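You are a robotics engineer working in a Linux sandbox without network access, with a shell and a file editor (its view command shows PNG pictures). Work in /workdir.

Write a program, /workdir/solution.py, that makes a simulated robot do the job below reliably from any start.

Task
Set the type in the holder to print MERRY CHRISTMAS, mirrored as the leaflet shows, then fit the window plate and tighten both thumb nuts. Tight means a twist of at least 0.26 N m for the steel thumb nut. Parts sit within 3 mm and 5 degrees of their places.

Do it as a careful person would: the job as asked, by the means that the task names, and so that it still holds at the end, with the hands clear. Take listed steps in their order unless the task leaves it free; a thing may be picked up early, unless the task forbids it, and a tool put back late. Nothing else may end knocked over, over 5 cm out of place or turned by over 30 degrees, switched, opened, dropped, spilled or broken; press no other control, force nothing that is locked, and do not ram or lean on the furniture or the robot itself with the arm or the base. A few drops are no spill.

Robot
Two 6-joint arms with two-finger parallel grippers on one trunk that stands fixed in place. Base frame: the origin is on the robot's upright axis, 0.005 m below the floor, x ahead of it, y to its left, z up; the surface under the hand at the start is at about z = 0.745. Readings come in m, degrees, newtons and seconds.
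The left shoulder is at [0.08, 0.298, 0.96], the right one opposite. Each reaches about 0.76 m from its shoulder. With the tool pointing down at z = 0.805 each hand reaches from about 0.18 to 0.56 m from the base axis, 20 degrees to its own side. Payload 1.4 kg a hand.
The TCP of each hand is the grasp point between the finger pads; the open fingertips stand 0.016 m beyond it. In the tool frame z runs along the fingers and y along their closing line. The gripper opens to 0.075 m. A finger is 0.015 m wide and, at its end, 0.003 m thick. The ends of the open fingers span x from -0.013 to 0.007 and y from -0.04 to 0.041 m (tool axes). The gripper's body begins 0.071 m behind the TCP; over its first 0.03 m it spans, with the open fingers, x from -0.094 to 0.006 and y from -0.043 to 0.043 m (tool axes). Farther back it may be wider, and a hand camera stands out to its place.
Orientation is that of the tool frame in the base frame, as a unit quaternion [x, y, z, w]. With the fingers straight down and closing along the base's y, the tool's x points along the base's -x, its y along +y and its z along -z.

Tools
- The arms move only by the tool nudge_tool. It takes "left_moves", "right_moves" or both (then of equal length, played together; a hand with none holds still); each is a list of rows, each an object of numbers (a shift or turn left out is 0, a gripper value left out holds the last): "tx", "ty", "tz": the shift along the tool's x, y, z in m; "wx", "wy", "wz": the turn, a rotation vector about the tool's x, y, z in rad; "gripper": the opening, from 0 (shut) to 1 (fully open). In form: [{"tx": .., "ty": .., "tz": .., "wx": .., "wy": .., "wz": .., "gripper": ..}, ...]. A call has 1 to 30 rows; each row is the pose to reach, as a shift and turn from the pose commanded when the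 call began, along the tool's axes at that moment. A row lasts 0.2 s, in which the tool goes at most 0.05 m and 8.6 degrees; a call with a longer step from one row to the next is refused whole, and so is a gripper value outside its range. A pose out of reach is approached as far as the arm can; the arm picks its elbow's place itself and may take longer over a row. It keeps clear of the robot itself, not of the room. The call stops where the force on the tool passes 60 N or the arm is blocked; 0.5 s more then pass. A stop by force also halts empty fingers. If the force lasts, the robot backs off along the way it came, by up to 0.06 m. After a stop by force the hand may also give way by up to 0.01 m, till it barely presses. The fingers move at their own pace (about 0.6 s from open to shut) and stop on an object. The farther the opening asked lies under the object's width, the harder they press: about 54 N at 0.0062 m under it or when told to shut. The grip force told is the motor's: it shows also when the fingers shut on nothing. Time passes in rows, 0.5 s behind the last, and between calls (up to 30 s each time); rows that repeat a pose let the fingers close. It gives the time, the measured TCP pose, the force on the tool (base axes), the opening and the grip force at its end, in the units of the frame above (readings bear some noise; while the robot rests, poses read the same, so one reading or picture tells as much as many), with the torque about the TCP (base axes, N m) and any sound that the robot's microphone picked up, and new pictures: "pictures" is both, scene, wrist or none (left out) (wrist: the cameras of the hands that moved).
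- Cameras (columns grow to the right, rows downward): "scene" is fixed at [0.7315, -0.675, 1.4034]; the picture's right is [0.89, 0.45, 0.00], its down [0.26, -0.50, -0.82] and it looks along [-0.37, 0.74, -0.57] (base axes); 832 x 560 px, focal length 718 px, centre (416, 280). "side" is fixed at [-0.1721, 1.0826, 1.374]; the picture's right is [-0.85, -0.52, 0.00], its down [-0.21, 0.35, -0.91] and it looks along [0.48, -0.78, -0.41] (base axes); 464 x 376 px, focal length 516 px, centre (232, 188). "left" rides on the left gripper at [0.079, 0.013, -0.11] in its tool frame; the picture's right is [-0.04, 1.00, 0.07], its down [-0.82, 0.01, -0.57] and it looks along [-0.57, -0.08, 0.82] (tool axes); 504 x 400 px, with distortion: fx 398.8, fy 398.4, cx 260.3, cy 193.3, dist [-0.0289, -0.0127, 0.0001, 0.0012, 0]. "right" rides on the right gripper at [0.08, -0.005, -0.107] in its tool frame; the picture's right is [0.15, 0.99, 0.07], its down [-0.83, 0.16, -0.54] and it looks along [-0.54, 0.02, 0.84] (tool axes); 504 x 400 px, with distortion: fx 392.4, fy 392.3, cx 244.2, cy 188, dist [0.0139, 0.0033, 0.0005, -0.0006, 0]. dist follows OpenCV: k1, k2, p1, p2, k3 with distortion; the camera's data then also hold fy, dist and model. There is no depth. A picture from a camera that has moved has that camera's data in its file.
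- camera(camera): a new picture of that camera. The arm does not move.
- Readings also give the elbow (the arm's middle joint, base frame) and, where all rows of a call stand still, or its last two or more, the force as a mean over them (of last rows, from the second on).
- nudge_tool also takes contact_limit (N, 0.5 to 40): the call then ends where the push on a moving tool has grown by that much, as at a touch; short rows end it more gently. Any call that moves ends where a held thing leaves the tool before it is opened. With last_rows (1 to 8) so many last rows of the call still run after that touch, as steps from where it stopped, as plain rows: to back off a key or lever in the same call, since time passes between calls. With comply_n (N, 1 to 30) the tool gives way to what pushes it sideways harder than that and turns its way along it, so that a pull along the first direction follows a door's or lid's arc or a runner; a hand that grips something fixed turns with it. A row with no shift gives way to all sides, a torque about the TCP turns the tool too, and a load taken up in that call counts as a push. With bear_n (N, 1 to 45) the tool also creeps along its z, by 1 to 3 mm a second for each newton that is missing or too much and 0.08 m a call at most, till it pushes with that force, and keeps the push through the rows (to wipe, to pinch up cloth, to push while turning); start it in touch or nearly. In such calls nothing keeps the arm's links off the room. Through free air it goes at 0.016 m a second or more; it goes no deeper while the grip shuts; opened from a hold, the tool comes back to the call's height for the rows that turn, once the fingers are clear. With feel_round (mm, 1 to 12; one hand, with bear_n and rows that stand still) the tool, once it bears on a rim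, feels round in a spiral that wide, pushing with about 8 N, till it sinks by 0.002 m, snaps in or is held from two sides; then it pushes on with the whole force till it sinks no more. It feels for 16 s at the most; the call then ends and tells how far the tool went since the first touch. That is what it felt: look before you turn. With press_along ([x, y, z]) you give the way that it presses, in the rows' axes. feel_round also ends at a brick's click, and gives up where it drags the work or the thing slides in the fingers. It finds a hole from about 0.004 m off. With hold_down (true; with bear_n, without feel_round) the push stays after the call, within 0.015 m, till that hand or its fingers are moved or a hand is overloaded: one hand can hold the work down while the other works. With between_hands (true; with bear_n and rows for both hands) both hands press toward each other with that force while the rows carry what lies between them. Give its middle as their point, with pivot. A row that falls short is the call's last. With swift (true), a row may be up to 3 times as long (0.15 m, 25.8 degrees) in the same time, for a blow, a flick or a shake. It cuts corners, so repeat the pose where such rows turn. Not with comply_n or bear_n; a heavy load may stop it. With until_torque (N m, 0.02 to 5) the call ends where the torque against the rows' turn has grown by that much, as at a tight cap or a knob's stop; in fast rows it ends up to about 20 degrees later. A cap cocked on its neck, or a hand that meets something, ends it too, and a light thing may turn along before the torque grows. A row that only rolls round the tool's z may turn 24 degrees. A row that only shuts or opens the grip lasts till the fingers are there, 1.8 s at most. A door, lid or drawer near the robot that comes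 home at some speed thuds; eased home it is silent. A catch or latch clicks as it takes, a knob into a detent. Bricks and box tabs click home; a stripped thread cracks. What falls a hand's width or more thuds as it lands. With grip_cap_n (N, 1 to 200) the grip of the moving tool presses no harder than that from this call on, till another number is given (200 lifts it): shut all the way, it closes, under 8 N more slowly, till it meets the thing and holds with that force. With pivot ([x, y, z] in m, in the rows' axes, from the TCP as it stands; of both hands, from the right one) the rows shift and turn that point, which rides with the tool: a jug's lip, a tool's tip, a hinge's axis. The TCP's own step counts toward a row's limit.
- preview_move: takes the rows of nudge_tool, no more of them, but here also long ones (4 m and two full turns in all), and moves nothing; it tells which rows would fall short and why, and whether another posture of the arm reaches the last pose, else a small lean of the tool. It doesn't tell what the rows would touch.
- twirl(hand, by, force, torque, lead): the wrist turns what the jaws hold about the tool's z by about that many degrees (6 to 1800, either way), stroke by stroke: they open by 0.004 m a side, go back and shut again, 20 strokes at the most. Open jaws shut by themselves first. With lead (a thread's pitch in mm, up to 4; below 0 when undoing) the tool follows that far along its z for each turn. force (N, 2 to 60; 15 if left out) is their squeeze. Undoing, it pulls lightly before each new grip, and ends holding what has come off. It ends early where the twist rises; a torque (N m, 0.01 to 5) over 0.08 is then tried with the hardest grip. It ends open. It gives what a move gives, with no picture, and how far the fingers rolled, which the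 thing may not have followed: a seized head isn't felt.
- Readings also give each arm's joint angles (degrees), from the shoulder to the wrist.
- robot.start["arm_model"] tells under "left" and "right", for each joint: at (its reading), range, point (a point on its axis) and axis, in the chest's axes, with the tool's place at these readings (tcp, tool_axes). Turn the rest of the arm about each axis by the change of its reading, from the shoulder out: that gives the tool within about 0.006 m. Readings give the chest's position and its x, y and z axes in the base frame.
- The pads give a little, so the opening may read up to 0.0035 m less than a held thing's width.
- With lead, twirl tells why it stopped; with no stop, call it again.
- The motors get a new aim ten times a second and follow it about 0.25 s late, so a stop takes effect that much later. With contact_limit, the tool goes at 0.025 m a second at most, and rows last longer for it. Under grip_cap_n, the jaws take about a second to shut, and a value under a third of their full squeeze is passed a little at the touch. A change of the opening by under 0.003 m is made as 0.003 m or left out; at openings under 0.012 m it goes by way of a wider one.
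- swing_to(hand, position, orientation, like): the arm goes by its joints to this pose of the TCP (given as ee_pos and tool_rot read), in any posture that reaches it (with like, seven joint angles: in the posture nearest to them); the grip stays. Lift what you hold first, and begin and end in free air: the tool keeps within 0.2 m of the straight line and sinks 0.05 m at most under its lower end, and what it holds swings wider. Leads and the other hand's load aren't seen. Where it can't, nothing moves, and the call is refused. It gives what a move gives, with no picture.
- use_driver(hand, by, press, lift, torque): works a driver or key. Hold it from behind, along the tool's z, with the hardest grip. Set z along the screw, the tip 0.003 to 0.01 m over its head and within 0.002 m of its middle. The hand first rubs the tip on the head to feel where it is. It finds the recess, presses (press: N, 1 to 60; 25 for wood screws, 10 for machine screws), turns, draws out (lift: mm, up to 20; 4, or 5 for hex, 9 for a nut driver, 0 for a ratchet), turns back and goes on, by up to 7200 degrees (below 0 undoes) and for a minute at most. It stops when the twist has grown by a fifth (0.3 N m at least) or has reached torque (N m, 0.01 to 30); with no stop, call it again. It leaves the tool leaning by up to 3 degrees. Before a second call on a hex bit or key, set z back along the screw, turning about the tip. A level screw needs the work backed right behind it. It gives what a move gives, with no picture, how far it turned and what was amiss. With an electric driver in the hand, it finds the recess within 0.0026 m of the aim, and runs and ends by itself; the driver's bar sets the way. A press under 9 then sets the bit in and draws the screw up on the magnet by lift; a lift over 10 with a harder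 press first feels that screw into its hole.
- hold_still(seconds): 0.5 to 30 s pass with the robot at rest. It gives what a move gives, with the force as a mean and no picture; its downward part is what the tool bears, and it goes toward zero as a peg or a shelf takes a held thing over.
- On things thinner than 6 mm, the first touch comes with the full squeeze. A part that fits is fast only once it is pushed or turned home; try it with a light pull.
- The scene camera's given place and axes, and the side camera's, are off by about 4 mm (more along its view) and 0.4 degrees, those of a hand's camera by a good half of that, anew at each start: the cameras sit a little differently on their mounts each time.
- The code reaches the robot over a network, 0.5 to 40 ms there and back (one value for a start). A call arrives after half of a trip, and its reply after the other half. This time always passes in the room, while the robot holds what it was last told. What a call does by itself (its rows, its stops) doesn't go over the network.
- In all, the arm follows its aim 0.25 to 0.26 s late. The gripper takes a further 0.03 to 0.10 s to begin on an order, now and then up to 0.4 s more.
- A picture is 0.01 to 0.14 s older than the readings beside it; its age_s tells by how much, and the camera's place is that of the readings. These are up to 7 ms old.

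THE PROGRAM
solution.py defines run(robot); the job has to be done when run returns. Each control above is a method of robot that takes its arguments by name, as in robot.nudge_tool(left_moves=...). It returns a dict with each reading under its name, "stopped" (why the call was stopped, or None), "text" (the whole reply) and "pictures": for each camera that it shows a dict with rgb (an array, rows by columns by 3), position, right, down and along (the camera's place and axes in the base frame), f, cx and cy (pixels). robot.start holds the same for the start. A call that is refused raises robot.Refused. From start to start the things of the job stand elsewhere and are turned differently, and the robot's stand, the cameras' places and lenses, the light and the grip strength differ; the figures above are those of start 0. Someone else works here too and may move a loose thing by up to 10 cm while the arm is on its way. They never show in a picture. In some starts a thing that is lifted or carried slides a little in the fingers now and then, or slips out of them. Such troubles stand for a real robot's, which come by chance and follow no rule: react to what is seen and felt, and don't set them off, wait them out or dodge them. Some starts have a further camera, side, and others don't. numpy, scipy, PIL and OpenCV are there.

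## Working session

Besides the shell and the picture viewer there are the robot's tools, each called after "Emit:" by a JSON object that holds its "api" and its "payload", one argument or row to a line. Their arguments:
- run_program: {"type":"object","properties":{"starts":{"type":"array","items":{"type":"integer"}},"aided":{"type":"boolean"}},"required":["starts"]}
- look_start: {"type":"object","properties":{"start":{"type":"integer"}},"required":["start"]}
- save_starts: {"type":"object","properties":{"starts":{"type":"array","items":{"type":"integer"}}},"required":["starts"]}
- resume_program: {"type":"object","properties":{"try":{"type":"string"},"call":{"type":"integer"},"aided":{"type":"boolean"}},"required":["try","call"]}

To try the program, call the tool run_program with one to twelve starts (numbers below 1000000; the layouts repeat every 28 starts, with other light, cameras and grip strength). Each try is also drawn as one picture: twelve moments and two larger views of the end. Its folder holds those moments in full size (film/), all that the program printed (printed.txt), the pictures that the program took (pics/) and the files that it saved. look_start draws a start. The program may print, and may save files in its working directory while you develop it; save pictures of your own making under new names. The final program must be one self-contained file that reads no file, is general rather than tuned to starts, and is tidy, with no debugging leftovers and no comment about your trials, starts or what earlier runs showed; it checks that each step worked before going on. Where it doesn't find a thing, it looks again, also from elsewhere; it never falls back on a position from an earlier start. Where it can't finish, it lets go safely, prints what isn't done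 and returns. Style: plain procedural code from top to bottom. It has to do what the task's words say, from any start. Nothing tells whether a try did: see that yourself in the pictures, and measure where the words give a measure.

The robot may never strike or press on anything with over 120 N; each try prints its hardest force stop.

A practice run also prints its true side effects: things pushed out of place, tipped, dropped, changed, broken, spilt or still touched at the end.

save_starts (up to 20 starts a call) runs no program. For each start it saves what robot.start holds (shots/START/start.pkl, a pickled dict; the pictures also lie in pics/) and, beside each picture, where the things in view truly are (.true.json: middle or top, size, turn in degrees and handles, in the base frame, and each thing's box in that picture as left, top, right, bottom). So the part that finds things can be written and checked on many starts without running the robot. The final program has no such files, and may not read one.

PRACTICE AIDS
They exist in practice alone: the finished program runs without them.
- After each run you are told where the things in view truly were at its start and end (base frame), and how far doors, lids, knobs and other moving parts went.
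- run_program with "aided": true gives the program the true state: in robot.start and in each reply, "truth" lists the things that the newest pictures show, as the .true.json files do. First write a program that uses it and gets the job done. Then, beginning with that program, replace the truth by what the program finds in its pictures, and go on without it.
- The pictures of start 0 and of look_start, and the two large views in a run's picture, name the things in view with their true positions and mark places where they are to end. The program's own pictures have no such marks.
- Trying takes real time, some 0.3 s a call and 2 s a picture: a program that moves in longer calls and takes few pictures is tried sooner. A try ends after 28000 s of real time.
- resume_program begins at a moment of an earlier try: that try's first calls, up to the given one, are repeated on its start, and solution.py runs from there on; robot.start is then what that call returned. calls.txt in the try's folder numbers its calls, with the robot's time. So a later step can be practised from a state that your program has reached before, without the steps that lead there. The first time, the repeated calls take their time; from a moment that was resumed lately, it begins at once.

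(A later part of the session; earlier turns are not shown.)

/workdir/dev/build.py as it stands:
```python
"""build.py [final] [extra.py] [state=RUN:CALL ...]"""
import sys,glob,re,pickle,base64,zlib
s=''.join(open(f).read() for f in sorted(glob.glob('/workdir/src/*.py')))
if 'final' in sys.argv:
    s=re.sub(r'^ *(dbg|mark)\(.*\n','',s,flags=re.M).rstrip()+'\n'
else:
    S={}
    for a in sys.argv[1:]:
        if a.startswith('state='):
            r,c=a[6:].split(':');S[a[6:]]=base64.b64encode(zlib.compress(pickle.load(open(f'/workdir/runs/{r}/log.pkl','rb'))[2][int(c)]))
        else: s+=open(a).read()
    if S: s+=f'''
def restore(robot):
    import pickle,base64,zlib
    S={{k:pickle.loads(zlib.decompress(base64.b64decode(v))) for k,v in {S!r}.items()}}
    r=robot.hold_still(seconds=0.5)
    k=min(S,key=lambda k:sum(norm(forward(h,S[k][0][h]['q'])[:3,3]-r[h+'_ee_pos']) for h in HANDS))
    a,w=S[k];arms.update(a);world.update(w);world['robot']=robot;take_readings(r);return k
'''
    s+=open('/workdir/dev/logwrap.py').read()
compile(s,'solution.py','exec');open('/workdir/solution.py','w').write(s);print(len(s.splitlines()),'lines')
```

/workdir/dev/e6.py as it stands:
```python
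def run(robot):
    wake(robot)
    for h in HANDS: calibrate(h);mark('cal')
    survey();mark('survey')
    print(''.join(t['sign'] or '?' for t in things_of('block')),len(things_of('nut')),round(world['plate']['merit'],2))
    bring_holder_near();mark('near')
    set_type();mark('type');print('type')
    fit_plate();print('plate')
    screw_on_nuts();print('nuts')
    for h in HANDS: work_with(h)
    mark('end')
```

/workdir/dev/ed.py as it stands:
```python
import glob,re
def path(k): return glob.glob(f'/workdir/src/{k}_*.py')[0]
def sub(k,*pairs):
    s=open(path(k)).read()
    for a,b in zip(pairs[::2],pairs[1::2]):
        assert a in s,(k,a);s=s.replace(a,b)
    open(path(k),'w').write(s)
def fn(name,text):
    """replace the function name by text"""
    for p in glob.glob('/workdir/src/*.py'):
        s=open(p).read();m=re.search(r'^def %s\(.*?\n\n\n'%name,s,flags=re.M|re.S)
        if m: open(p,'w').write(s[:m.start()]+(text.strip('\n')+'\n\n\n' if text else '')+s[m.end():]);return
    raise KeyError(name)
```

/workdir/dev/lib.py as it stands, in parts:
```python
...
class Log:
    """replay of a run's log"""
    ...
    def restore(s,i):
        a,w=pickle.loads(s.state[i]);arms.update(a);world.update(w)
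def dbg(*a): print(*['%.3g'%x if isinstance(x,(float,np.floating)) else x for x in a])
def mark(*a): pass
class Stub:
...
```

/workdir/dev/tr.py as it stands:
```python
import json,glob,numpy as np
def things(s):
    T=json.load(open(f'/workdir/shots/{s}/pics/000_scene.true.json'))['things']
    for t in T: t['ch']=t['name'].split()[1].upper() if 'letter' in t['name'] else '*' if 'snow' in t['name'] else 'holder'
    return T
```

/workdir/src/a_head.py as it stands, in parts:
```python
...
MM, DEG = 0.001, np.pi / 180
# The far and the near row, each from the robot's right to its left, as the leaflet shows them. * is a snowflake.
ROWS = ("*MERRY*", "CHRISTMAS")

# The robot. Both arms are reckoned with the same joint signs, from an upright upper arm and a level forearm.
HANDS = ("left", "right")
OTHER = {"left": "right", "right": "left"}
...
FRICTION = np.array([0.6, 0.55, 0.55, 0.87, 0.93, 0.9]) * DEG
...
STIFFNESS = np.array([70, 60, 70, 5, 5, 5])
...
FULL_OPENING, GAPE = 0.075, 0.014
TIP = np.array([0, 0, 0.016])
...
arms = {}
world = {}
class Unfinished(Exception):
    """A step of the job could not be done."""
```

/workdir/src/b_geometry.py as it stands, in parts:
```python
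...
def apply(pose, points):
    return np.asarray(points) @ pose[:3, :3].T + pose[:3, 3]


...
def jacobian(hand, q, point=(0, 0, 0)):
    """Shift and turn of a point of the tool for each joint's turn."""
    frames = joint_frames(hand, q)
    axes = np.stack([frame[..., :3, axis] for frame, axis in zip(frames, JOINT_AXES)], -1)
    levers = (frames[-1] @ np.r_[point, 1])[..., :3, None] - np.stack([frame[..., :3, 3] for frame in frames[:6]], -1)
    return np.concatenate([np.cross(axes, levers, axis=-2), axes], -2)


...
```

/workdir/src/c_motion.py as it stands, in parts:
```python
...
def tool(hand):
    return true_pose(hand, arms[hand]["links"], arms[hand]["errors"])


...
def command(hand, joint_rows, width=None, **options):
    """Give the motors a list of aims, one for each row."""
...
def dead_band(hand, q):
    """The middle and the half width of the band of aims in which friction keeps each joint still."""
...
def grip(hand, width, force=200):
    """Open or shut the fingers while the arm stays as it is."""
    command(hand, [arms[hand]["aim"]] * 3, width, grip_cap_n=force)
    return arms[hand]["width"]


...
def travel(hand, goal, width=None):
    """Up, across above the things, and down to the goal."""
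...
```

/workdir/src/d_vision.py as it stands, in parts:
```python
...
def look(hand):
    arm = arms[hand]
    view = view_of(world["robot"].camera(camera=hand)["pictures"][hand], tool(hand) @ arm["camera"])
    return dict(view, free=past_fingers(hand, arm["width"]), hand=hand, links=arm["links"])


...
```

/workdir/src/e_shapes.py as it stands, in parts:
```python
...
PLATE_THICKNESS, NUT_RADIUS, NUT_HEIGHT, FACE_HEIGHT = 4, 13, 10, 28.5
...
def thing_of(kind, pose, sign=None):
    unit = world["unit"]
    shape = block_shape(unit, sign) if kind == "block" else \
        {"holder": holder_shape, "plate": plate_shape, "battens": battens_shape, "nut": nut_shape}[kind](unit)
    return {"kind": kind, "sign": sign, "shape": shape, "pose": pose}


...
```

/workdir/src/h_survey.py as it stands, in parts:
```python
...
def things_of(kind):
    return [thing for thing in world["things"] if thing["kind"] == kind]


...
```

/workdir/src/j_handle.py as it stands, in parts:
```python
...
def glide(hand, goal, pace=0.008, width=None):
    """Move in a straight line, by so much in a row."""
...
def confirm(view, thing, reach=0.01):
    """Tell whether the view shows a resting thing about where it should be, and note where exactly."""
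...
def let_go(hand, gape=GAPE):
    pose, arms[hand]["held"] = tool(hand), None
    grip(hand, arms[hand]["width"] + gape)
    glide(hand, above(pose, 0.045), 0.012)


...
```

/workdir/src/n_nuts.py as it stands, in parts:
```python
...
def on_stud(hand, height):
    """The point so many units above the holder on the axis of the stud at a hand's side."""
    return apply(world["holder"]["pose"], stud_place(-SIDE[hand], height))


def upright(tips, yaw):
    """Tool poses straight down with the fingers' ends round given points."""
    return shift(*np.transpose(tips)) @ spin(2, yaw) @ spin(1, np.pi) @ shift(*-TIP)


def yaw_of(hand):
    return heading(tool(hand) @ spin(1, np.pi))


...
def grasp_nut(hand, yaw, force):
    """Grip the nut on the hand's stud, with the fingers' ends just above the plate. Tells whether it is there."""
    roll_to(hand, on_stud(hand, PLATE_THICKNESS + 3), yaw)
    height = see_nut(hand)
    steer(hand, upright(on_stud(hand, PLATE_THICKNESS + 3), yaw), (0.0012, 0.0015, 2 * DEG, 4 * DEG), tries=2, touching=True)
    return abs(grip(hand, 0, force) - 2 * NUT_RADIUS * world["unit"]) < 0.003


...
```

```bash
cd /workdir/dev && cat >> ../src/n_nuts.py <<'E'
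def press(hand, force, twist=0.0):
    """Have the motors press the fingers' ends down and twist them clockwise. Gives the twist that they then bear."""
    arm = arms[hand]
    torque = jacobian(hand, arm["q"], TIP).T @ (0, 0, -force, 0, 0, -twist)
    middle, friction = dead_band(hand, arm["q"])
    aim = arm["q"] + middle + torque / STIFFNESS + friction * np.tanh(torque / 0.2)
    command(hand, [(arm["aim"] + aim) / 2, aim, aim])
    return STIFFNESS[5] * (arm["q"][5] - aim[5] - FRICTION[5])


def reach_nut(hand, yaw):
    """Bring the open fingers round the nut on the hand's stud."""
    travel(hand, upright(on_stud(hand, 45), yaw), FULL_OPENING)
    confirm(look(hand), world["holder"])
    glide(hand, upright(on_stud(hand, PLATE_THICKNESS + 3), yaw), width=2 * NUT_RADIUS * world["unit"] + GAPE)


def tighten(hand):
    """Twist the nut tight while the other hand keeps the holder still. Gives the twist reached."""
    other, reached = OTHER[hand], 0.0
    grasp_nut(other, 0, 25)
    press(other, 7)
    anchor = apply(tool(other), TIP)
    for _ in range(6):
        if reached > TIGHT or not grasp_nut(hand, 40 * DEG, 200):
            break
        while reached < TIGHT and yaw_of(hand) > -40 * DEG and norm(apply(tool(other), TIP) - anchor) < 0.015:
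            reached = max(reached, press(hand, 5, 1.15 * TIGHT))
            dbg("  twist", reached, yaw_of(hand) / DEG, (arms[hand]["aim"] - arms[hand]["q"]) / DEG, (apply(tool(other), TIP) - anchor) / MM, (apply(tool(hand), TIP) - on_stud(hand, 7)) / MM)
        press(hand, 0)
        grip(hand, arms[hand]["width"] + GAPE)
    press(other, 0)
    grip(other, arms[other]["width"] + GAPE)
    mark("tightened")
    return reached


def tighten_nuts():
    for hand in HANDS:
        reach_nut(hand, 0)
    twists = [tighten(hand) for hand in HANDS]
    for hand in HANDS:
        let_go(hand, 0.004)
    if min(twists) < 0.3:
        raise Unfinished("the thumb nuts could not be tightened")


E
python - <<'E'
from ed import *
sub('a','''ROWS = ("*MERRY*", "CHRISTMAS")
''','''ROWS = ("*MERRY*", "CHRISTMAS")
# The twist for the nuts, in N m at the motor: the 0.26 asked for, and a margin for the wrist's friction.
TIGHT = 0.45
''')
E
sed -i "s/    screw_on_nuts();print('nuts')/    screw_on_nuts();print('nuts');mark('nuts')\n    tighten_nuts();print('tight')/" e6.py
cat > mock.py <<'E'
"""logic test without the simulator: perfect arm, perfect vision"""
from lib import *
import traceback
def mock(run,c):
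    L=Log(run);c=c or [k for k in sorted(L.state) if 'plate' in pickle.loads(L.state[k])[1]][0];L.restore(c);G=globals()
    world['robot']=R=Stub(L);R.i=[i for i,x in enumerate(L.calls) if x[0]=='camera'][0]
    for h in HANDS: arms[h]['held']=None
    world.setdefault('reserved',[])
    if not things_of('battens'): world['things'].append(thing_of('battens',world['plate']['pose']))
    for t in world['things']: t['shape']=thing_of(t['kind'],None,t.get('sign'))['shape']
    return L
import lib
G=vars(lib);N={'rows':0,'calls':0}
def _command(hand,rows,width=None,**o):
    a=arms[hand];N['rows']+=len(rows);N['calls']+=1;assert np.isfinite(rows).all()
    a['aim']=np.array(rows[-1])
    if not N.get('stuck'): a['q']=a['links']=a['aim']-dead_band(hand,a['aim'])[0]
    if width is not None: a['width']=width or N['w']
_close=close_on
def _close_on(t,p,f=25): N['w']=p['width'];return _close(t,p,f)
_press=press
def _pressed(h,f,t=0.):
    N['stuck']=1;r=_press(h,f,t);N['stuck']=0;return r
def _merits(v,s,p,sh,c=()): return 0.6-norm(sh,axis=1)
def _find_again(t):
    if t['kind']=='block' and not t['sign']:
        left=list(''.join(ROWS))
        for b in things_of('block'):
            if b['sign'] in left: left.remove(b['sign'])
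        t.update(thing_of('block',t['pose'],left[0]))
    else: print('FIND AGAIN',t['kind'])
V={}
def _look(h):
    if h not in V: V[h]=look(h)
    N['calls']+=1;return dict(V[h],pose=tool(h)@arms[h]['camera'])
def _dbg(*a):
    if a[0][0]!=' ' and '-q' not in sys.argv: dbg(*a)
G.update(command=_command,close_on=_close_on,press=_pressed,merits=_merits,fit=lambda v,s,p,*a,**k:(p,np.eye(6)),find_again=_find_again,look=_look,dbg=_dbg,
  fit_holder=lambda v,s,g,c=():(.7,g,None),find_all_again=lambda:print('FIND ALL'))
for run in [a for a in sys.argv[1:] if a[0]!='-']:
    mock(run,None);t=time.process_time();N.update(rows=0,calls=0)
    print('==',run,''.join(t['sign'] or '?' for t in things_of('block')),len(things_of('nut')))
    for f in (bring_holder_near,set_type,fit_plate,screw_on_nuts,tighten_nuts):
        try: f();print(f.__name__,'ok cpu %.0f'%(time.process_time()-t),N['calls'],N['rows'])
        except Exception: print(traceback.format_exc()[-900:]);break
E
timeout 550 python mock.py 016_start4
```

```text
== 016_start4 EMA*RTRHYRI*MSC? 2
IN WAY ['M', '*', 'R', 'R', 'H', 'I', '*'] [0.36 0.   0.76]
TAKE block M [386.27 -42.65 753.83] right 0.278 to [ 280. -440.  740.] lean 0.211
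          ~~~~^^^^^^^^^^^^^
  File "/workdir/src/j_handle.py", line 106, in take
    if not close_on(thing, plan, 200 if thing["kind"] == "plate" else 25):
           ~~~~~~~~^^^^^^^^^^^^^^^^^^^^^^^^^^^^^^^^^^^^^^^^^^^^^^^^^^^^^^
  File "/workdir/dev/mock.py", line 20, in _close_on
    def _close_on(t,p,f=25): N['w']=p['width'];return _close(t,p,f)
                                                      ~~~~~~^^^^^^^
  File "/workdir/src/j_handle.py", line 79, in close_on
    if not confirm(look(hand), thing):
                   ~~~~^^^^^^
  File "/workdir/dev/mock.py", line 34, in _look
    if h not in V: V[h]=look(h)
                        ~~~~^^^
  File "/workdir/src/d_vision.py", line 35, in look
    view = view_of(world["robot"].camera(camera=hand)["pictures"][hand], tool(hand) @ arm["camera"])
                   ~~~~~~~~~~~~~~~~~~~~~~~~~~~~~~~~~~~~~~~~~~~~~~^^^^^^
KeyError: 'right'
```

```bash
cd /workdir/dev && sed -i "s/    if h not in V: V\[h\]=look(h)/    if h not in V: V[h]=dict(look('left'),hand=h)/" mock.py && timeout 550 python mock.py 016_start4
```

```text
== 016_start4 EMA*RTRHYRI*MSC? 2
IN WAY ['M', '*', 'R', 'R', 'H', 'I', '*'] [0.36 0.   0.76]
TAKE block M [386.27 -42.65 753.83] right 0.278 to [ 280. -440.  740.] lean 0.211
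IN WAY ['*', 'R', 'R', 'H', 'I', '*'] [0.36 0.   0.76]
TAKE block * [304.96 -27.16 754.53] right 0.217 to [ 340. -500.  740.] lean 0.0367
IN WAY ['R', 'R', 'H', 'I', '*'] [0.36 0.   0.76]
TAKE block R [444.9  -36.65 760.77] right 0.263 to [ 380. -420.  740.] lean 0.0728
IN WAY ['R', 'H', 'I', '*'] [0.36 0.   0.76]
TAKE block R [355.38 114.97 754.52] right 0.38 to [ 440. -360.  748.] lean 10
IN WAY ['H', 'I', '*'] [0.36 0.   0.76]
TAKE block H [ 394.32 -145.25  762.18] right 0.345 to [ 300. -340.  740.] lean 0.0595
IN WAY ['I', '*'] [0.36 0.   0.76]
TAKE block I [425.94 -93.41 755.27] right 0.193 to [ 440. -480.  740.] lean 0.0883
IN WAY ['*'] [0.36 0.   0.76]
TAKE block * [456.92  35.08 755.14] left 0.287 to [340. 340. 740.] lean 5
IN WAY [] [0.36 0.   0.76]
bring_holder_near ok cpu 2 126 811
TAKE block * [ 340.   -500.    754.06] right 0.0667 to [389.17  46.51 753.15] lean 20
TAKE block * [340.   340.   754.06] left 0.187 to [363.87 -56.63 753.15] lean 20
TAKE block M [ 561.83 -352.47  761.64] right 0.0693 to [368.09 -39.44 753.15] lean 20
TAKE block S [ 405.02 -271.12  762.27] right 0.298 to [352.13  73.82 753.15] lean 19.9
TAKE block Y [ 281.53 -233.28  755.07] right 0.426 to [384.95  29.32 753.15] lean 20.1
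TAKE block R [ 380.   -420.    754.06] right 0.0617 to [380.74  12.13 753.15] lean 20
TAKE block C [616.5  264.23 761.64] left 2.55 to [318.4  -63.7  753.15] lean 20.1
TAKE block H [ 300.   -340.    754.06] right 0.0921 to [322.62 -46.51 753.15] lean 20
TAKE block R [ 440.   -360.    762.06] right 0.087 to [326.83 -29.32 753.15] lean 20
TAKE block I [ 440.   -480.    754.06] right 0.0362 to [331.05 -12.13 753.15] lean 20
TAKE block E [592.81 252.77 755.3 ] left 0.691 to [ 440. -160.  748.] lean 35
TAKE block E [ 440.   -160.    762.06] right 0.127 to [372.3  -22.25 753.15] lean 20
TAKE block R [ 321.29 -195.68  754.25] right 0.242 to [ 320. -300.  740.] lean 0.0571
TAKE block R [ 320.   -300.    754.06] right 0.0664 to [376.52  -5.06 753.15] lean 20
TAKE block A [713.05 137.22 762.01] left 2.23 to [420. 400. 740.] lean 56
TAKE block A [420.   400.   754.06] left 0.202 to [347.91  56.63 753.15] lean 20
TAKE block M [ 280.   -440.    754.06] right 0.0677 to [343.7   39.44 753.15] lean 20
TAKE block T [521.82 254.05 762.01] left 0.442 to [339.48  22.25 753.15] lean 20.1
TAKE block None [ 682.14 -279.22  748.41] right 0.915 to [ 297.56 -213.84  748.6 ] lean 45
TAKE block None [ 300.  -200.   748.6] left 2.01 to [320.   280.   742.37] lean 35
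TAKE block S [320.   280.   754.06] left 0.316 to [335.27   5.06 753.15] lean 20
SHIFT (1, 3) 2.84 0.6
SHIFT (1, 3) 2.84 0.6
SHIFT (1, 3) 2.84 0.6
SHIFT (1, 3) 2.84 0.6
SHIFT (1, 3) 2.84 0.6
SHIFT (1, 3) 2.84 0.6
SHIFT (1, 3) 2.84 0.6
SHIFT (1, 3) 2.84 0.6
set_type ok cpu 7 617 4169
SHIFT (1, 3) 2.84 0.6
SHIFT (1, 3) 2.84 0.6
SHIFT (1, 3) 2.84 0.6
SHIFT (1, 3) 2.84 0.6
SHIFT (1, 3) 2.84 0.6
SHIFT (1, 3) 2.84 0.6
SHIFT (1, 3) 2.84 0.6
SHIFT (1, 3) 2.84 0.6
TAKE plate None [645.82 -94.28 757.98] right 0.738 to [540.  60. 748.] lean 24.4
SHIFT (1, 3) 2.84 0.6
SHIFT (1, 3) 2.84 0.6
SHIFT (1, 3) 2.84 0.6
SHIFT (1, 3) 2.84 0.6
SHIFT (1, 3) 2.84 0.6
SHIFT (1, 3) 2.84 0.6
SHIFT (1, 3) 2.84 0.6
SHIFT (1, 3) 2.84 0.6
TAKE plate None [540.    60.   750.02] right 0.274 to [355.89   0.   759.72] lean 10
SHIFT (1, 3) 2.84 0.6
SHIFT (1, 3) 2.84 0.6
SHIFT (1, 3) 2.84 0.6
SHIFT (1, 3) 2.84 0.6
SHIFT (1, 3) 2.84 0.6
SHIFT (1, 3) 2.84 0.6
SHIFT (1, 3) 2.84 0.6
SHIFT (1, 3) 2.84 0.6
fit_plate ok cpu 10 902 6012
TAKE nut None [ 504.56 -266.07  754.  ] right 0.0015 to [ 328.19 -112.96  778.43] lean 8.54e-07
TAKE nut None [659.53 115.3  753.47] left 0.493 to [380. 220. 740.] lean 40
TAKE nut None [380.   220.   745.06] left 0.00552 to [383.6  112.96 778.43] lean 0
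screw_on_nuts ok cpu 11 1399 13688
tighten_nuts ok cpu 11 1433 13855
```

```bash
cd /workdir && python dev/build.py dev/e6.py && python dev/names.py
```

```text
2305 lines
unused globals: []
unused locals grasp_nut {'height'}
long lines: 3
```

Emit:
{"api": "run_program", "payload": {
  "starts": [1,4,6,8,9,11,16,23],
  "aided": true
}}

```text
start 1: the program ran to its end; ended at 2847 s after 1621 calls; force stops 0; side effects: none; picture: runs/021_start1/film.png
truly, at the start (base frame, m): wooden type holder middle [0.572, -0.097, 0.759], turned -89.0 degrees; snowflake type block middle [0.365, -0.153, 0.747], turned 149.0 degrees; letter m type block middle [0.601, -0.424, 0.754], turned 37.0 degrees; letter e type block middle [0.482, -0.077, 0.754], turned 5.0 degrees; letter r type block middle [0.483, -0.217, 0.754], turned 106.0 degrees; letter r type block middle [0.361, -0.217, 0.747], turned 9.0 degrees; letter y type block middle [0.497, -0.442, 0.747], turned 68.0 degrees; snowflake type block middle [0.274, -0.015, 0.747], turned 177.0 degrees; letter c type block middle [0.518, 0.079, 0.754], turned 166.0 degrees; letter h type block middle [0.471, -0.338, 0.741], turned -30.0 degrees; letter r type block middle [0.704, -0.371, 0.754], turned -136.0 degrees; letter i type block middle [0.59, -0.309, 0.754], turned 4.0 degrees; letter s type block middle [0.248, 0.052, 0.747], turned 78.0 degrees; letter t type block middle [0.408, -0.199, 0.747], turned -90.0 degrees; letter m type block middle [0.366, -0.103, 0.747], turned -117.0 degrees; letter a type block middle [0.452, 0.017, 0.754], turned 151.0 degrees
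truly, at the end (base frame, m): wooden type holder middle [0.282, -0.406, 0.751], turned 22.0 degrees; snowflake type block middle [0.319, -0.369, 0.76], turned -158.0 degrees; letter m type block middle [0.256, -0.439, 0.76], turned 22.0 degrees; letter e type block middle [0.288, -0.382, 0.76], turned 22.0 degrees; letter r type block middle [0.257, -0.394, 0.76], turned 22.0 degrees; letter r type block middle [0.319, -0.414, 0.76], turned 22.0 degrees; letter y type block middle [0.241, -0.4, 0.76], turned 22.0 degrees; snowflake type block middle [0.226, -0.407, 0.76], turned -158.0 degrees; letter c type block middle [0.35, -0.402, 0.76], turned 22.0 degrees; letter h type block middle [0.334, -0.408, 0.76], turned 22.0 degrees; letter r type block middle [0.273, -0.388, 0.76], turned 22.0 degrees; letter i type block middle [0.303, -0.421, 0.76], turned -158.0 degrees; letter s type block middle [0.225, -0.451, 0.76], turned 22.0 degrees; letter t type block middle [0.272, -0.433, 0.76], turned 22.0 degrees; letter m type block middle [0.304, -0.376, 0.76], turned 22.0 degrees; letter a type block middle [0.241, -0.445, 0.76], turned 22.0 degrees
RRRS*SYCAIMETM*? 2 0.67
type
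plate
ec(robot))
         ~~~~^^^^^^^^^^^^^
  File "solution.py", line 2269, in run
    screw_on_nuts();print('nuts');mark('nuts')
    ~~~~~~~~~~~~~^^
  File "solution.py", line 2211, in screw_on_nuts
    raise Unfinished("the thumb nuts did not go on")
<run_path>.Unfinished: the thumb nuts did not go on

real 2201 cpu 80

start 4: the program ran to its end; ended at 4332 s after 2268 calls; force stops 0; side effects: none; picture: runs/021_start4/film.png
truly, at the start (base frame, m): wooden type holder middle [0.514, -0.075, 0.758], turned -108.0 degrees; snowflake type block middle [0.306, -0.024, 0.746], turned 153.0 degrees; letter m type block middle [0.565, -0.352, 0.753], turned 157.0 degrees; letter e type block middle [0.588, 0.253, 0.753], turned 151.0 degrees; letter r type block middle [0.356, 0.118, 0.746], turned 154.0 degrees; letter r type block middle [0.322, -0.193, 0.746], turned 81.0 degrees; letter y type block middle [0.282, -0.231, 0.746], turned -74.0 degrees; snowflake type block middle [0.453, 0.037, 0.753], turned 69.0 degrees; letter c type block middle [0.616, 0.264, 0.753], turned -16.0 degrees; letter h type block middle [0.396, -0.142, 0.753], turned 120.0 degrees; letter r type block middle [0.444, -0.035, 0.753], turned 97.0 degrees; letter i type block middle [0.421, -0.088, 0.753], turned 7.0 degrees; letter s type block middle [0.407, -0.27, 0.753], turned 110.0 degrees; letter t type block middle [0.522, 0.256, 0.753], turned 72.0 degrees; letter m type block middle [0.386, -0.039, 0.746], turned 89.0 degrees; letter a type block middle [0.714, 0.136, 0.753], turned -60.0 degrees
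truly, at the end (base frame, m): wooden type holder middle [0.357, -0.008, 0.75], turned -95.0 degrees; snowflake type block middle [0.374, -0.063, 0.759], turned -94.0 degrees; letter m type block middle [0.375, -0.046, 0.759], turned -94.0 degrees; letter e type block middle [0.377, -0.028, 0.759], turned -95.0 degrees; letter r type block middle [0.333, -0.043, 0.759], turned -95.0 degrees; letter r type block middle [0.378, -0.01, 0.759], turned -95.0 degrees; letter y type block middle [0.381, 0.025, 0.759], turned -95.0 degrees; snowflake type block middle [0.383, 0.043, 0.759], turned 85.0 degrees; letter c type block middle [0.33, -0.077, 0.759], turned -95.0 degrees; letter h type block middle [0.331, -0.06, 0.759], turned -95.0 degrees; letter r type block middle [0.38, 0.008, 0.759], turned -95.0 degrees; letter i type block middle [0.334, -0.025, 0.759], turned -95.0 degrees; letter s type block middle [0.342, 0.064, 0.759], turned -95.0 degrees; letter t type block middle [0.338, 0.012, 0.759], turned -95.0 degrees; letter m type block middle [0.339, 0.029, 0.759], turned -95.0 degrees; letter a type block middle [0.341, 0.046, 0.759], turned -95.0 degrees
ESAHRRM*R*MITYC? 2 0.68
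type
plate
nuts
robot))
         ~~~~^^^^^^^^^^^^^
  File "solution.py", line 2270, in run
    tighten_nuts();print('tight')
    ~~~~~~~~~~~~^^
  File "solution.py", line 2258, in tighten_nuts
    raise Unfinished("the thumb nuts could not be tightened")
<run_path>.Unfinished: the thumb nuts could not be tightened

real 3190 cpu 115

start 6: the program ran to its end; ended at 4565 s after 2416 calls; force stops 0; side effects: none; picture: runs/021_start6/film.png
truly, at the start (base frame, m): wooden type holder middle [0.537, -0.063, 0.766], turned -85.0 degrees; snowflake type block middle [0.347, -0.131, 0.754], turned 81.0 degrees; letter m type block middle [0.332, -0.066, 0.754], turned -136.0 degrees; letter e type block middle [0.555, 0.148, 0.762], turned -178.0 degrees; letter r type block middle [0.423, -0.058, 0.762], turned 123.0 degrees; letter r type block middle [0.431, 0.088, 0.762], turned -180.0 degrees; letter y type block middle [0.281, -0.241, 0.754], turned -29.0 degrees; snowflake type block middle [0.404, 0.241, 0.754], turned 156.0 degrees; letter c type block middle [0.478, 0.203, 0.762], turned -21.0 degrees; letter h type block middle [0.605, 0.23, 0.762], turned 78.0 degrees; letter r type block middle [0.591, -0.378, 0.762], turned 53.0 degrees; letter i type block middle [0.392, -0.254, 0.762], turned -74.0 degrees; letter s type block middle [0.459, -0.289, 0.762], turned 72.0 degrees; letter t type block middle [0.291, -0.146, 0.754], turned -88.0 degrees; letter m type block middle [0.418, -0.123, 0.762], turned 90.0 degrees; letter a type block middle [0.436, 0.008, 0.762], turned 110.0 degrees
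truly, at the end (base frame, m): wooden type holder middle [0.317, -0.003, 0.759], turned -100.0 degrees; snowflake type block middle [0.347, 0.045, 0.767], turned 80.0 degrees; letter m type block middle [0.332, -0.041, 0.767], turned -100.0 degrees; letter e type block middle [0.335, -0.024, 0.767], turned -100.0 degrees; letter r type block middle [0.342, 0.011, 0.767], turned -100.0 degrees; letter r type block middle [0.339, -0.007, 0.767], turned -100.0 degrees; letter y type block middle [0.345, 0.028, 0.767], turned -100.0 degrees; snowflake type block middle [0.329, -0.058, 0.767], turned 80.0 degrees; letter c type block middle [0.284, -0.069, 0.767], turned -100.0 degrees; letter h type block middle [0.287, -0.051, 0.767], turned -100.0 degrees; letter r type block middle [0.291, -0.034, 0.767], turned -100.0 degrees; letter i type block middle [0.294, -0.017, 0.767], turned 80.0 degrees; letter s type block middle [0.297, 0.0, 0.767], turned -100.0 degrees; letter t type block middle [0.3, 0.019, 0.767], turned -100.0 degrees; letter m type block middle [0.303, 0.036, 0.767], turned -100.0 degrees; letter a type block middle [0.306, 0.053, 0.767], turned -100.0 degrees
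*CHRAMSER*STIRYM 1 0.59
type
plate
ec(robot))
         ~~~~^^^^^^^^^^^^^
  File "solution.py", line 2269, in run
    screw_on_nuts();print('nuts');mark('nuts')
    ~~~~~~~~~~~~~^^
  File "solution.py", line 2211, in screw_on_nuts
    raise Unfinished("the thumb nuts did not go on")
<run_path>.Unfinished: the thumb nuts did not go on

real 3271 cpu 129

start 8: the program ran to its end; ended at 2040 s after 1119 calls; force stops 0; side effects: none; picture: runs/021_start8/film.png
truly, at the start (base frame, m): wooden type holder middle [0.558, -0.045, 0.761], turned -90.0 degrees; snowflake type block middle [0.412, -0.041, 0.749], turned 42.0 degrees; letter m type block middle [0.313, -0.231, 0.749], turned -103.0 degrees; letter e type block middle [0.631, 0.142, 0.757], turned -71.0 degrees; letter r type block middle [0.268, 0.153, 0.749], turned 52.0 degrees; letter r type block middle [0.471, 0.076, 0.757], turned -32.0 degrees; letter y type block middle [0.544, -0.222, 0.757], turned 107.0 degrees; snowflake type block middle [0.446, -0.269, 0.757], turned -160.0 degrees; letter c type block middle [0.685, 0.251, 0.757], turned 16.0 degrees; letter h type block middle [0.509, -0.322, 0.757], turned -154.0 degrees; letter r type block middle [0.543, 0.273, 0.757], turned 18.0 degrees; letter i type block middle [0.434, -0.383, 0.749], turned -158.0 degrees; letter s type block middle [0.4, 0.106, 0.749], turned -135.0 degrees; letter t type block middle [0.388, 0.021, 0.749], turned 10.0 degrees; letter m type block middle [0.294, 0.265, 0.749], turned -130.0 degrees; letter a type block middle [0.575, -0.281, 0.757], turned 75.0 degrees
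truly, at the end (base frame, m): wooden type holder middle [0.372, 0.0, 0.753], turned -93.0 degrees; snowflake type block middle [0.389, -0.051, 0.762], turned -93.0 degrees; letter m type block middle [0.39, -0.035, 0.762], turned -93.0 degrees; letter e type block middle [0.391, -0.018, 0.762], turned -93.0 degrees; letter r type block middle [0.268, 0.153, 0.749], turned 52.0 degrees; letter r type block middle [0.393, 0.016, 0.762], turned -94.0 degrees; letter y type block middle [0.394, 0.034, 0.762], turned -93.0 degrees; snowflake type block middle [0.396, 0.05, 0.762], turned -93.0 degrees; letter c type block middle [0.348, -0.066, 0.762], turned -93.0 degrees; letter h type block middle [0.349, -0.05, 0.762], turned -93.0 degrees; letter r type block middle [0.35, -0.033, 0.762], turned -93.0 degrees; letter i type block middle [0.351, -0.017, 0.762], turned -93.0 degrees; letter s type block middle [0.356, 0.069, 0.762], turned -93.0 degrees; letter t type block middle [0.353, 0.02, 0.762], turned -93.0 degrees; letter m type block middle [0.354, 0.037, 0.762], turned -93.0 degrees; letter a type block middle [0.355, 0.053, 0.762], turned -93.0 degrees
C*RMRTSESIHMA*RY 2 0.68
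bot))
         ~~~~^^^^^^^^^^^^^
  File "solution.py", line 2267, in run
    set_type();mark('type');print('type')
    ~~~~~~~~^^
  File "solution.py", line 1954, in set_type
    raise Unfinished("not every block could be found and set")
<run_path>.Unfinished: not every block could be found and set

real 1259 cpu 66

start 9: the program ran to its end; ended at 2620 s after 1444 calls; force stops 0; side effects: none; picture: runs/021_start9/film.png
truly, at the start (base frame, m): wooden type holder middle [0.556, -0.048, 0.765], turned -76.0 degrees; snowflake type block middle [0.404, 0.205, 0.746], turned -151.0 degrees; letter m type block middle [0.416, 0.086, 0.752], turned -136.0 degrees; letter e type block middle [0.737, -0.304, 0.76], turned -89.0 degrees; letter r type block middle [0.664, 0.261, 0.76], turned 142.0 degrees; letter r type block middle [0.544, 0.153, 0.76], turned 74.0 degrees; letter y type block middle [0.593, -0.212, 0.76], turned -109.0 degrees; snowflake type block middle [0.398, 0.314, 0.752], turned -49.0 degrees; letter c type block middle [0.469, 0.097, 0.76], turned 121.0 degrees; letter h type block middle [0.421, -0.047, 0.752], turned -171.0 degrees; letter r type block middle [0.307, 0.227, 0.752], turned -24.0 degrees; letter i type block middle [0.401, -0.223, 0.752], turned -36.0 degrees; letter s type block middle [0.412, 0.033, 0.752], turned -110.0 degrees; letter t type block middle [0.391, -0.368, 0.752], turned -10.0 degrees; letter m type block middle [0.503, 0.326, 0.752], turned -53.0 degrees; letter a type block middle [0.489, -0.129, 0.76], turned -172.0 degrees
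truly, at the end (base frame, m): wooden type holder middle [0.373, -0.002, 0.757], turned -86.0 degrees; snowflake type block middle [0.373, 0.053, 0.768], turned 96.0 degrees; letter m type block middle [0.348, 0.035, 0.766], turned -86.0 degrees; letter e type block middle [0.397, -0.02, 0.766], turned -85.0 degrees; letter r type block middle [0.396, -0.001, 0.766], turned -85.0 degrees; letter r type block middle [0.353, -0.043, 0.766], turned -86.0 degrees; letter y type block middle [0.384, 0.034, 0.767], turned -86.0 degrees; snowflake type block middle [0.399, -0.057, 0.766], turned -86.0 degrees; letter c type block middle [0.356, -0.079, 0.766], turned -86.0 degrees; letter h type block middle [0.355, -0.061, 0.766], turned 94.0 degrees; letter r type block middle [0.395, 0.017, 0.766], turned -85.0 degrees; letter i type block middle [0.352, -0.024, 0.766], turned 94.0 degrees; letter s type block middle [0.345, 0.071, 0.766], turned -87.0 degrees; letter t type block middle [0.35, 0.017, 0.766], turned -86.0 degrees; letter m type block middle [0.398, -0.038, 0.766], turned -86.0 degrees; letter a type block middle [0.347, 0.053, 0.766], turned -86.0 degrees
SMAERHRMS*RTCIY? 2 0.67
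type
in run
    fit_plate();print('plate')
    ~~~~~~~~~^^
  File "solution.py", line 2058, in fit_plate
    set_type()
    ~~~~~~~~^^
  File "solution.py", line 1954, in set_type
    raise Unfinished("not every block could be found and set")
<run_path>.Unfinished: not every block could be found and set

real 1690 cpu 91

start 11: the program ran to its end; ended at 1990 s after 1113 calls; force stops 0; side effects: none; picture: runs/021_start11/film.png
truly, at the start (base frame, m): wooden type holder middle [0.506, -0.019, 0.769], turned -76.0 degrees; snowflake type block middle [0.298, -0.05, 0.757], turned 105.0 degrees; letter m type block middle [0.49, 0.167, 0.765], turned -92.0 degrees; letter e type block middle [0.504, 0.283, 0.765], turned 96.0 degrees; letter r type block middle [0.446, 0.145, 0.765], turned -55.0 degrees; letter r type block middle [0.383, -0.304, 0.757], turned -153.0 degrees; letter y type block middle [0.276, -0.104, 0.757], turned -174.0 degrees; snowflake type block middle [0.476, -0.288, 0.765], turned 107.0 degrees; letter c type block middle [0.536, -0.335, 0.765], turned 34.0 degrees; letter h type block middle [0.438, -0.375, 0.757], turned 19.0 degrees; letter r type block middle [0.369, -0.114, 0.757], turned 9.0 degrees; letter i type block middle [0.408, -0.042, 0.765], turned -179.0 degrees; letter s type block middle [0.343, 0.213, 0.757], turned 32.0 degrees; letter t type block middle [0.576, -0.183, 0.765], turned -136.0 degrees; letter m type block middle [0.278, 0.064, 0.757], turned 23.0 degrees; letter a type block middle [0.399, 0.109, 0.765], turned 158.0 degrees
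truly, at the end (base frame, m): wooden type holder middle [0.428, -0.003, 0.769], turned -88.0 degrees; snowflake type block middle [0.451, -0.053, 0.777], turned 92.0 degrees; letter m type block middle [0.45, -0.037, 0.777], turned -88.0 degrees; letter e type block middle [0.449, -0.02, 0.777], turned -87.0 degrees; letter r type block middle [0.448, 0.016, 0.777], turned -88.0 degrees; letter r type block middle [0.409, -0.039, 0.777], turned -88.0 degrees; letter y type block middle [0.447, 0.033, 0.777], turned -88.0 degrees; snowflake type block middle [0.446, 0.049, 0.777], turned -88.0 degrees; letter c type block middle [0.41, -0.072, 0.777], turned -88.0 degrees; letter h type block middle [0.41, -0.055, 0.777], turned 92.0 degrees; letter r type block middle [0.369, -0.114, 0.757], turned 9.0 degrees; letter i type block middle [0.408, -0.022, 0.777], turned 92.0 degrees; letter s type block middle [0.405, 0.065, 0.777], turned -88.0 degrees; letter t type block middle [0.407, 0.015, 0.777], turned -90.0 degrees; letter m type block middle [0.406, 0.032, 0.777], turned -88.0 degrees; letter a type block middle [0.405, 0.048, 0.777], turned -88.0 degrees
CIAEMHRRSR*TYMS* 2 0.64
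bot))
         ~~~~^^^^^^^^^^^^^
  File "solution.py", line 2267, in run
    set_type();mark('type');print('type')
    ~~~~~~~~^^
  File "solution.py", line 1954, in set_type
    raise Unfinished("not every block could be found and set")
<run_path>.Unfinished: not every block could be found and set

real 1273 cpu 64

start 16: the program ran to its end; ended at 5116 s after 2634 calls; force stops 0; side effects: none; picture: runs/021_start16/film.png
truly, at the start (base frame, m): wooden type holder middle [0.489, -0.03, 0.758], turned -86.0 degrees; snowflake type block middle [0.301, 0.026, 0.746], turned -96.0 degrees; letter m type block middle [0.315, -0.133, 0.746], turned 104.0 degrees; letter e type block middle [0.378, -0.148, 0.753], turned -57.0 degrees; letter r type block middle [0.64, -0.232, 0.753], turned 55.0 degrees; letter r type block middle [0.368, 0.095, 0.746], turned -177.0 degrees; letter y type block middle [0.235, -0.128, 0.746], turned 40.0 degrees; snowflake type block middle [0.257, 0.19, 0.746], turned 40.0 degrees; letter c type block middle [0.464, 0.241, 0.753], turned -31.0 degrees; letter h type block middle [0.641, 0.276, 0.753], turned 156.0 degrees; letter r type block middle [0.509, 0.328, 0.749], turned 23.0 degrees; letter i type block middle [0.339, -0.319, 0.753], turned -99.0 degrees; letter s type block middle [0.348, 0.024, 0.746], turned 17.0 degrees; letter t type block middle [0.527, -0.271, 0.753], turned -41.0 degrees; letter m type block middle [0.293, 0.082, 0.746], turned -78.0 degrees; letter a type block middle [0.589, 0.161, 0.753], turned 114.0 degrees
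truly, at the end (base frame, m): wooden type holder middle [0.424, -0.002, 0.758], turned -99.0 degrees; snowflake type block middle [0.455, 0.049, 0.767], turned -99.0 degrees; letter m type block middle [0.315, -0.133, 0.746], turned 104.0 degrees; letter e type block middle [0.443, -0.024, 0.767], turned -99.0 degrees; letter r type block middle [0.64, -0.232, 0.753], turned 55.0 degrees; letter r type block middle [0.397, -0.036, 0.767], turned -99.0 degrees; letter y type block middle [0.235, -0.128, 0.746], turned 40.0 degrees; snowflake type block middle [0.438, -0.06, 0.767], turned 81.0 degrees; letter c type block middle [0.391, -0.071, 0.767], turned -99.0 degrees; letter h type block middle [0.394, -0.054, 0.767], turned 81.0 degrees; letter r type block middle [0.509, 0.328, 0.749], turned 23.0 degrees; letter i type block middle [0.399, -0.018, 0.767], turned -99.0 degrees; letter s type block middle [0.348, 0.024, 0.746], turned 17.0 degrees; letter t type block middle [0.526, -0.271, 0.753], turned -41.0 degrees; letter m type block middle [0.44, -0.042, 0.767], turned -99.0 degrees; letter a type block middle [0.589, 0.161, 0.753], turned 114.0 degrees
SCSRM*MRAI*TYRHE 2 0.65
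bot))
         ~~~~^^^^^^^^^^^^^
  File "solution.py", line 2267, in run
    set_type();mark('type');print('type')
    ~~~~~~~~^^
  File "solution.py", line 1954, in set_type
    raise Unfinished("not every block could be found and set")
<run_path>.Unfinished: not every block could be found and set

real 2558 cpu 84

start 23: the program ran to its end; ended at 3877 s after 2226 calls; force stops 0; side effects: none; picture: runs/021_start23/film.png
truly, at the start (base frame, m): wooden type holder middle [0.524, 0.083, 0.764], turned -93.0 degrees; snowflake type block middle [0.582, -0.147, 0.759], turned -156.0 degrees; letter m type block middle [0.547, 0.238, 0.759], turned 171.0 degrees; letter e type block middle [0.416, 0.157, 0.759], turned 134.0 degrees; letter r type block middle [0.368, 0.22, 0.752], turned 180.0 degrees; letter r type block middle [0.313, 0.02, 0.752], turned -127.0 degrees; letter y type block middle [0.417, -0.257, 0.752], turned -121.0 degrees; snowflake type block middle [0.461, 0.427, 0.752], turned 177.0 degrees; letter c type block middle [0.512, -0.243, 0.759], turned 90.0 degrees; letter h type block middle [0.36, 0.117, 0.749], turned 72.0 degrees; letter r type block middle [0.303, 0.068, 0.752], turned 150.0 degrees; letter i type block middle [0.403, -0.133, 0.752], turned -29.0 degrees; letter s type block middle [0.257, 0.195, 0.752], turned 1.0 degrees; letter t type block middle [0.364, 0.041, 0.749], turned 110.0 degrees; letter m type block middle [0.436, 0.025, 0.759], turned 1.0 degrees; letter a type block middle [0.624, 0.35, 0.759], turned -114.0 degrees
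truly, at the end (base frame, m): wooden type holder middle [0.359, -0.015, 0.756], turned -82.0 degrees; snowflake type block middle [0.373, 0.039, 0.765], turned -82.0 degrees; letter m type block middle [0.334, 0.018, 0.765], turned -82.0 degrees; letter e type block middle [0.382, -0.03, 0.765], turned -82.0 degrees; letter r type block middle [0.343, -0.052, 0.765], turned -83.0 degrees; letter r type block middle [0.377, 0.006, 0.765], turned -82.0 degrees; letter y type block middle [0.375, 0.023, 0.765], turned -82.0 degrees; snowflake type block middle [0.386, -0.063, 0.765], turned 98.0 degrees; letter c type block middle [0.348, -0.086, 0.765], turned -82.0 degrees; letter h type block middle [0.346, -0.069, 0.765], turned 97.0 degrees; letter r type block middle [0.38, -0.013, 0.765], turned -83.0 degrees; letter i type block middle [0.341, -0.036, 0.765], turned -83.0 degrees; letter s type block middle [0.33, 0.051, 0.765], turned -82.0 degrees; letter t type block middle [0.336, 0.002, 0.765], turned -82.0 degrees; letter m type block middle [0.384, -0.047, 0.765], turned -82.0 degrees; letter a type block middle [0.332, 0.035, 0.765], turned -82.0 degrees
RRRSSMYEACM*I??* 2 0.62
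type
line 2302, in run
    try: _run(_Rec(robot))
         ~~~~^^^^^^^^^^^^^
  File "solution.py", line 2268, in run
    fit_plate();print('plate')
    ~~~~~~~~~^^
  File "solution.py", line 2073, in fit_plate
    raise Unfinished("the plate did not go on")
<run_path>.Unfinished: the plate did not go on

real 2682 cpu 112
```

```bash
cd /workdir; grep -E "TAKE|SEATED|UNSEAT|SHIFT|  type|AGAIN|again|STOP|SAID" runs/021_start11/dbg.txt | sed -E 's/([0-9]\.[0-9])[0-9]+/\1/g;s/\[ +/[/g' | tr -s ' ' | cut -c1-330 | tail -32
```

```text
[505] TAKE block C [529.5 -335.5 761.5] right 0.3 to [280. -440. 740.] lean 0.5
[516] again [529.5 -335.5 760. ] None
[528] TAKE block C [591.8 -262.5 761.1] right 0.5 to [320. 200. 740.] lean 25
[542] TAKE block C [318.4 200.7 754.0] left 0.1 to [406.6 -70.3 761.9] lean 19.1
[563] SEATED (1, 0) [1.0 -0.3 -0.6 -0.0 0.0 -0.0]
[567] type M 0.9 0.3 1 0.5; E 0.6 0.1 2 0.7; R -1.2 0.4 0 0.7; Y -1.0 0.3 -0 0.6; * -0.7 0.2 -0 0.5; C -0.2 0.1 1 0.7; A 1.3 0.3 -1 0.7; S -0.6 0.2 -0 0.8;
[567] TAKE block H [430.6 -374.2 753.5] right 0.1 to [406. -53.0 761.6] lean 19.8
[589] SEATED (1, 1) [-2.3 -0.6 1.2 -0.0 0.4 0.5]
[593] type M 0.6 0.3 -0 0.6; E 0.3 0.2 2 0.7; R -1.4 0.4 0 0.8; Y -1.3 0.3 -0 0.7; * -0.9 0.4 0 0.6; C 0.1 -0.1 0 0.8; H -0.5 -0.2 -1 0.8; A 1.0 0.3 -1 0.8; S -0.9 0.3 -0 0.8;
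[593] TAKE block R [377.4 -303.6 753.0] right 0.1 to [405. -35.5 761.1] lean 19.9
[613] SEATED (1, 2) [1.2 -0.4 0.6 -0.2 0.1 0.2]
[617] type M 0.6 0.3 -0 0.7; E 0.2 0.2 2 0.7; R -1.6 0.4 0 0.8; Y -1.5 0.4 -1 0.7; * -1.0 0.4 -0 0.6; C 0.3 -0.2 -1 0.8; H 0.5 -0.5 -0 0.7; R 0.7 0.1 -1 0.8; A 0.9 0.3 -1 0.8; S -1.0 0.2 0 0.8;
[617] TAKE block I [360.3 420.9 752.0] left 0.0 to [403.1 -18.9 760.9] lean 19.2
[640] SEATED (1, 3) [1.1 -0.3 -0.4 -0.3 0.2 -0.0]
[644] type M 0.6 0.1 1 0.5; E 0.2 0.1 2 0.7; R -1.4 0.2 0 0.7; Y -1.3 0.2 -1 0.6; * -1.0 0.1 -0 0.5; C 0.5 -0.0 -1 0.7; H 0.5 -0.3 1 0.7; R 1.1 0.2 0 0.7; I 0.1 -0.1 1 0.8; A 1.0 0.2 -1 0.8; S -0.9 0.1 0 0.8;
[644] TAKE block M [275.1 63.4 753.3] right 0.1 to [260. -120. 740.] lean 5
[659] TAKE block M [258.0 -120.3 753.4] left 0.1 to [402.9 31.1 761.9] lean 19.8
[681] SEATED (1, 6) [0.9 -0.4 -0.2 0.1 -0.3 -0.4]
[685] type M 1.1 0.1 1 0.5; E 0.7 0.0 2 0.7; R -0.9 0.3 -0 0.7; Y -1.2 0.4 -1 0.6; * -0.7 0.3 -1 0.5; C 1.0 0.0 -1 0.7; H 0.9 -0.2 -1 0.6; R 1.7 0.3 0 0.7; I 0.7 -0.1 1 0.8; M 0.3 -0.0 1 0.7; A -0.6 -0.2 -1 0.7; S -0.6 0.0 -0 0.8;
[685] TAKE block T [570.8 -182.7 761.3] right 0.1 to [403.5 14.4 761.5] lean 20
[709] SEATED (1, 5) [-0.3 -0.3 -0.1 -0.2 -0.4 0.1]
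[713] type M 1.0 0.3 0 0.6; E 0.6 0.1 2 0.7; R -1.1 0.3 0 0.7; Y -1.1 0.5 -1 0.6; * -0.5 0.4 -1 0.4; C 0.7 0.1 0 0.8; H 1.1 -0.1 0 0.7; R 1.4 0.5 0 0.7; I 0.6 0.2 0 0.8; T -0.1 0.0 -0 0.7; M -1.5 0.2 0 0.6; A -0.9 -0.0 -2 0.7; S -0.9 0.3 -0 0.7;
[713] SHIFT (1, 5) -0.1 -2.7
[727] type M 0.7 0.3 -0 0.6; E 0.4 0.2 2 0.8; R -1.3 0.5 0 0.8; Y -1.1 0.5 -0 0.7; * -0.8 0.5 -0 0.6; C 0.6 0.1 -0 0.8; H 0.8 -0.2 -0 0.7; R 1.2 0.4 0 0.8; I 0.4 0.1 1 0.8; T -1.5 0.3 -2 0.8; M -1.8 0.1 -1 0.7; A -1.2 0.2 -1 0.7; S -0.9 0.4 -1 0.7;
[727] SHIFT (1, 3) 0.4 2.7
[742] type M 0.8 0.1 0 0.5; E 0.6 0.3 2 0.7; R -1.2 0.0 0 0.7; Y -0.6 0.0 2 0.6; * -0.8 -0.1 -1 0.5; C 0.6 0.3 -0 0.7; H 0.6 0.3 -1 0.6; R 1.4 0.2 0 0.7; I 1.0 0.1 2 0.7; T -1.5 0.3 -1 0.8; M -1.7 -0.1 -1 0.6; A -0.9 -0.3 -1 0.6; S -0.8 -0.0 -1 0.8;
[742] TAKE block S [405.7 -239.5 761.6] right 0.4 to [404.7 -2.7 761.8] lean 19.9
[770] SEATED (1, 4) [0.2 -0.0 -0.6 0.0 -0.0 0.4]
[774] type M 0.8 0.2 1 0.6; E 0.6 0.4 1 0.7; R -1.3 0.2 -1 0.6; Y -1.4 0.1 -1 0.6; * -0.7 -0.0 -1 0.4; C 0.4 0.5 0 0.8; H 0.8 0.5 0 0.7; R 1.3 0.1 -0 0.7; I 1.3 0.2 -1 0.7; S 1.4 0.2 -2 0.8; T -1.6 0.6 -2 0.7; M -1.8 -0.0 -1 0.6; A -1.0 -0.2 -2 0.6; S -1.1 0.2 -1 0.7;
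[774] FIND ALL AGAIN
[884] FIND ALL AGAIN
[995] FIND ALL AGAIN
```

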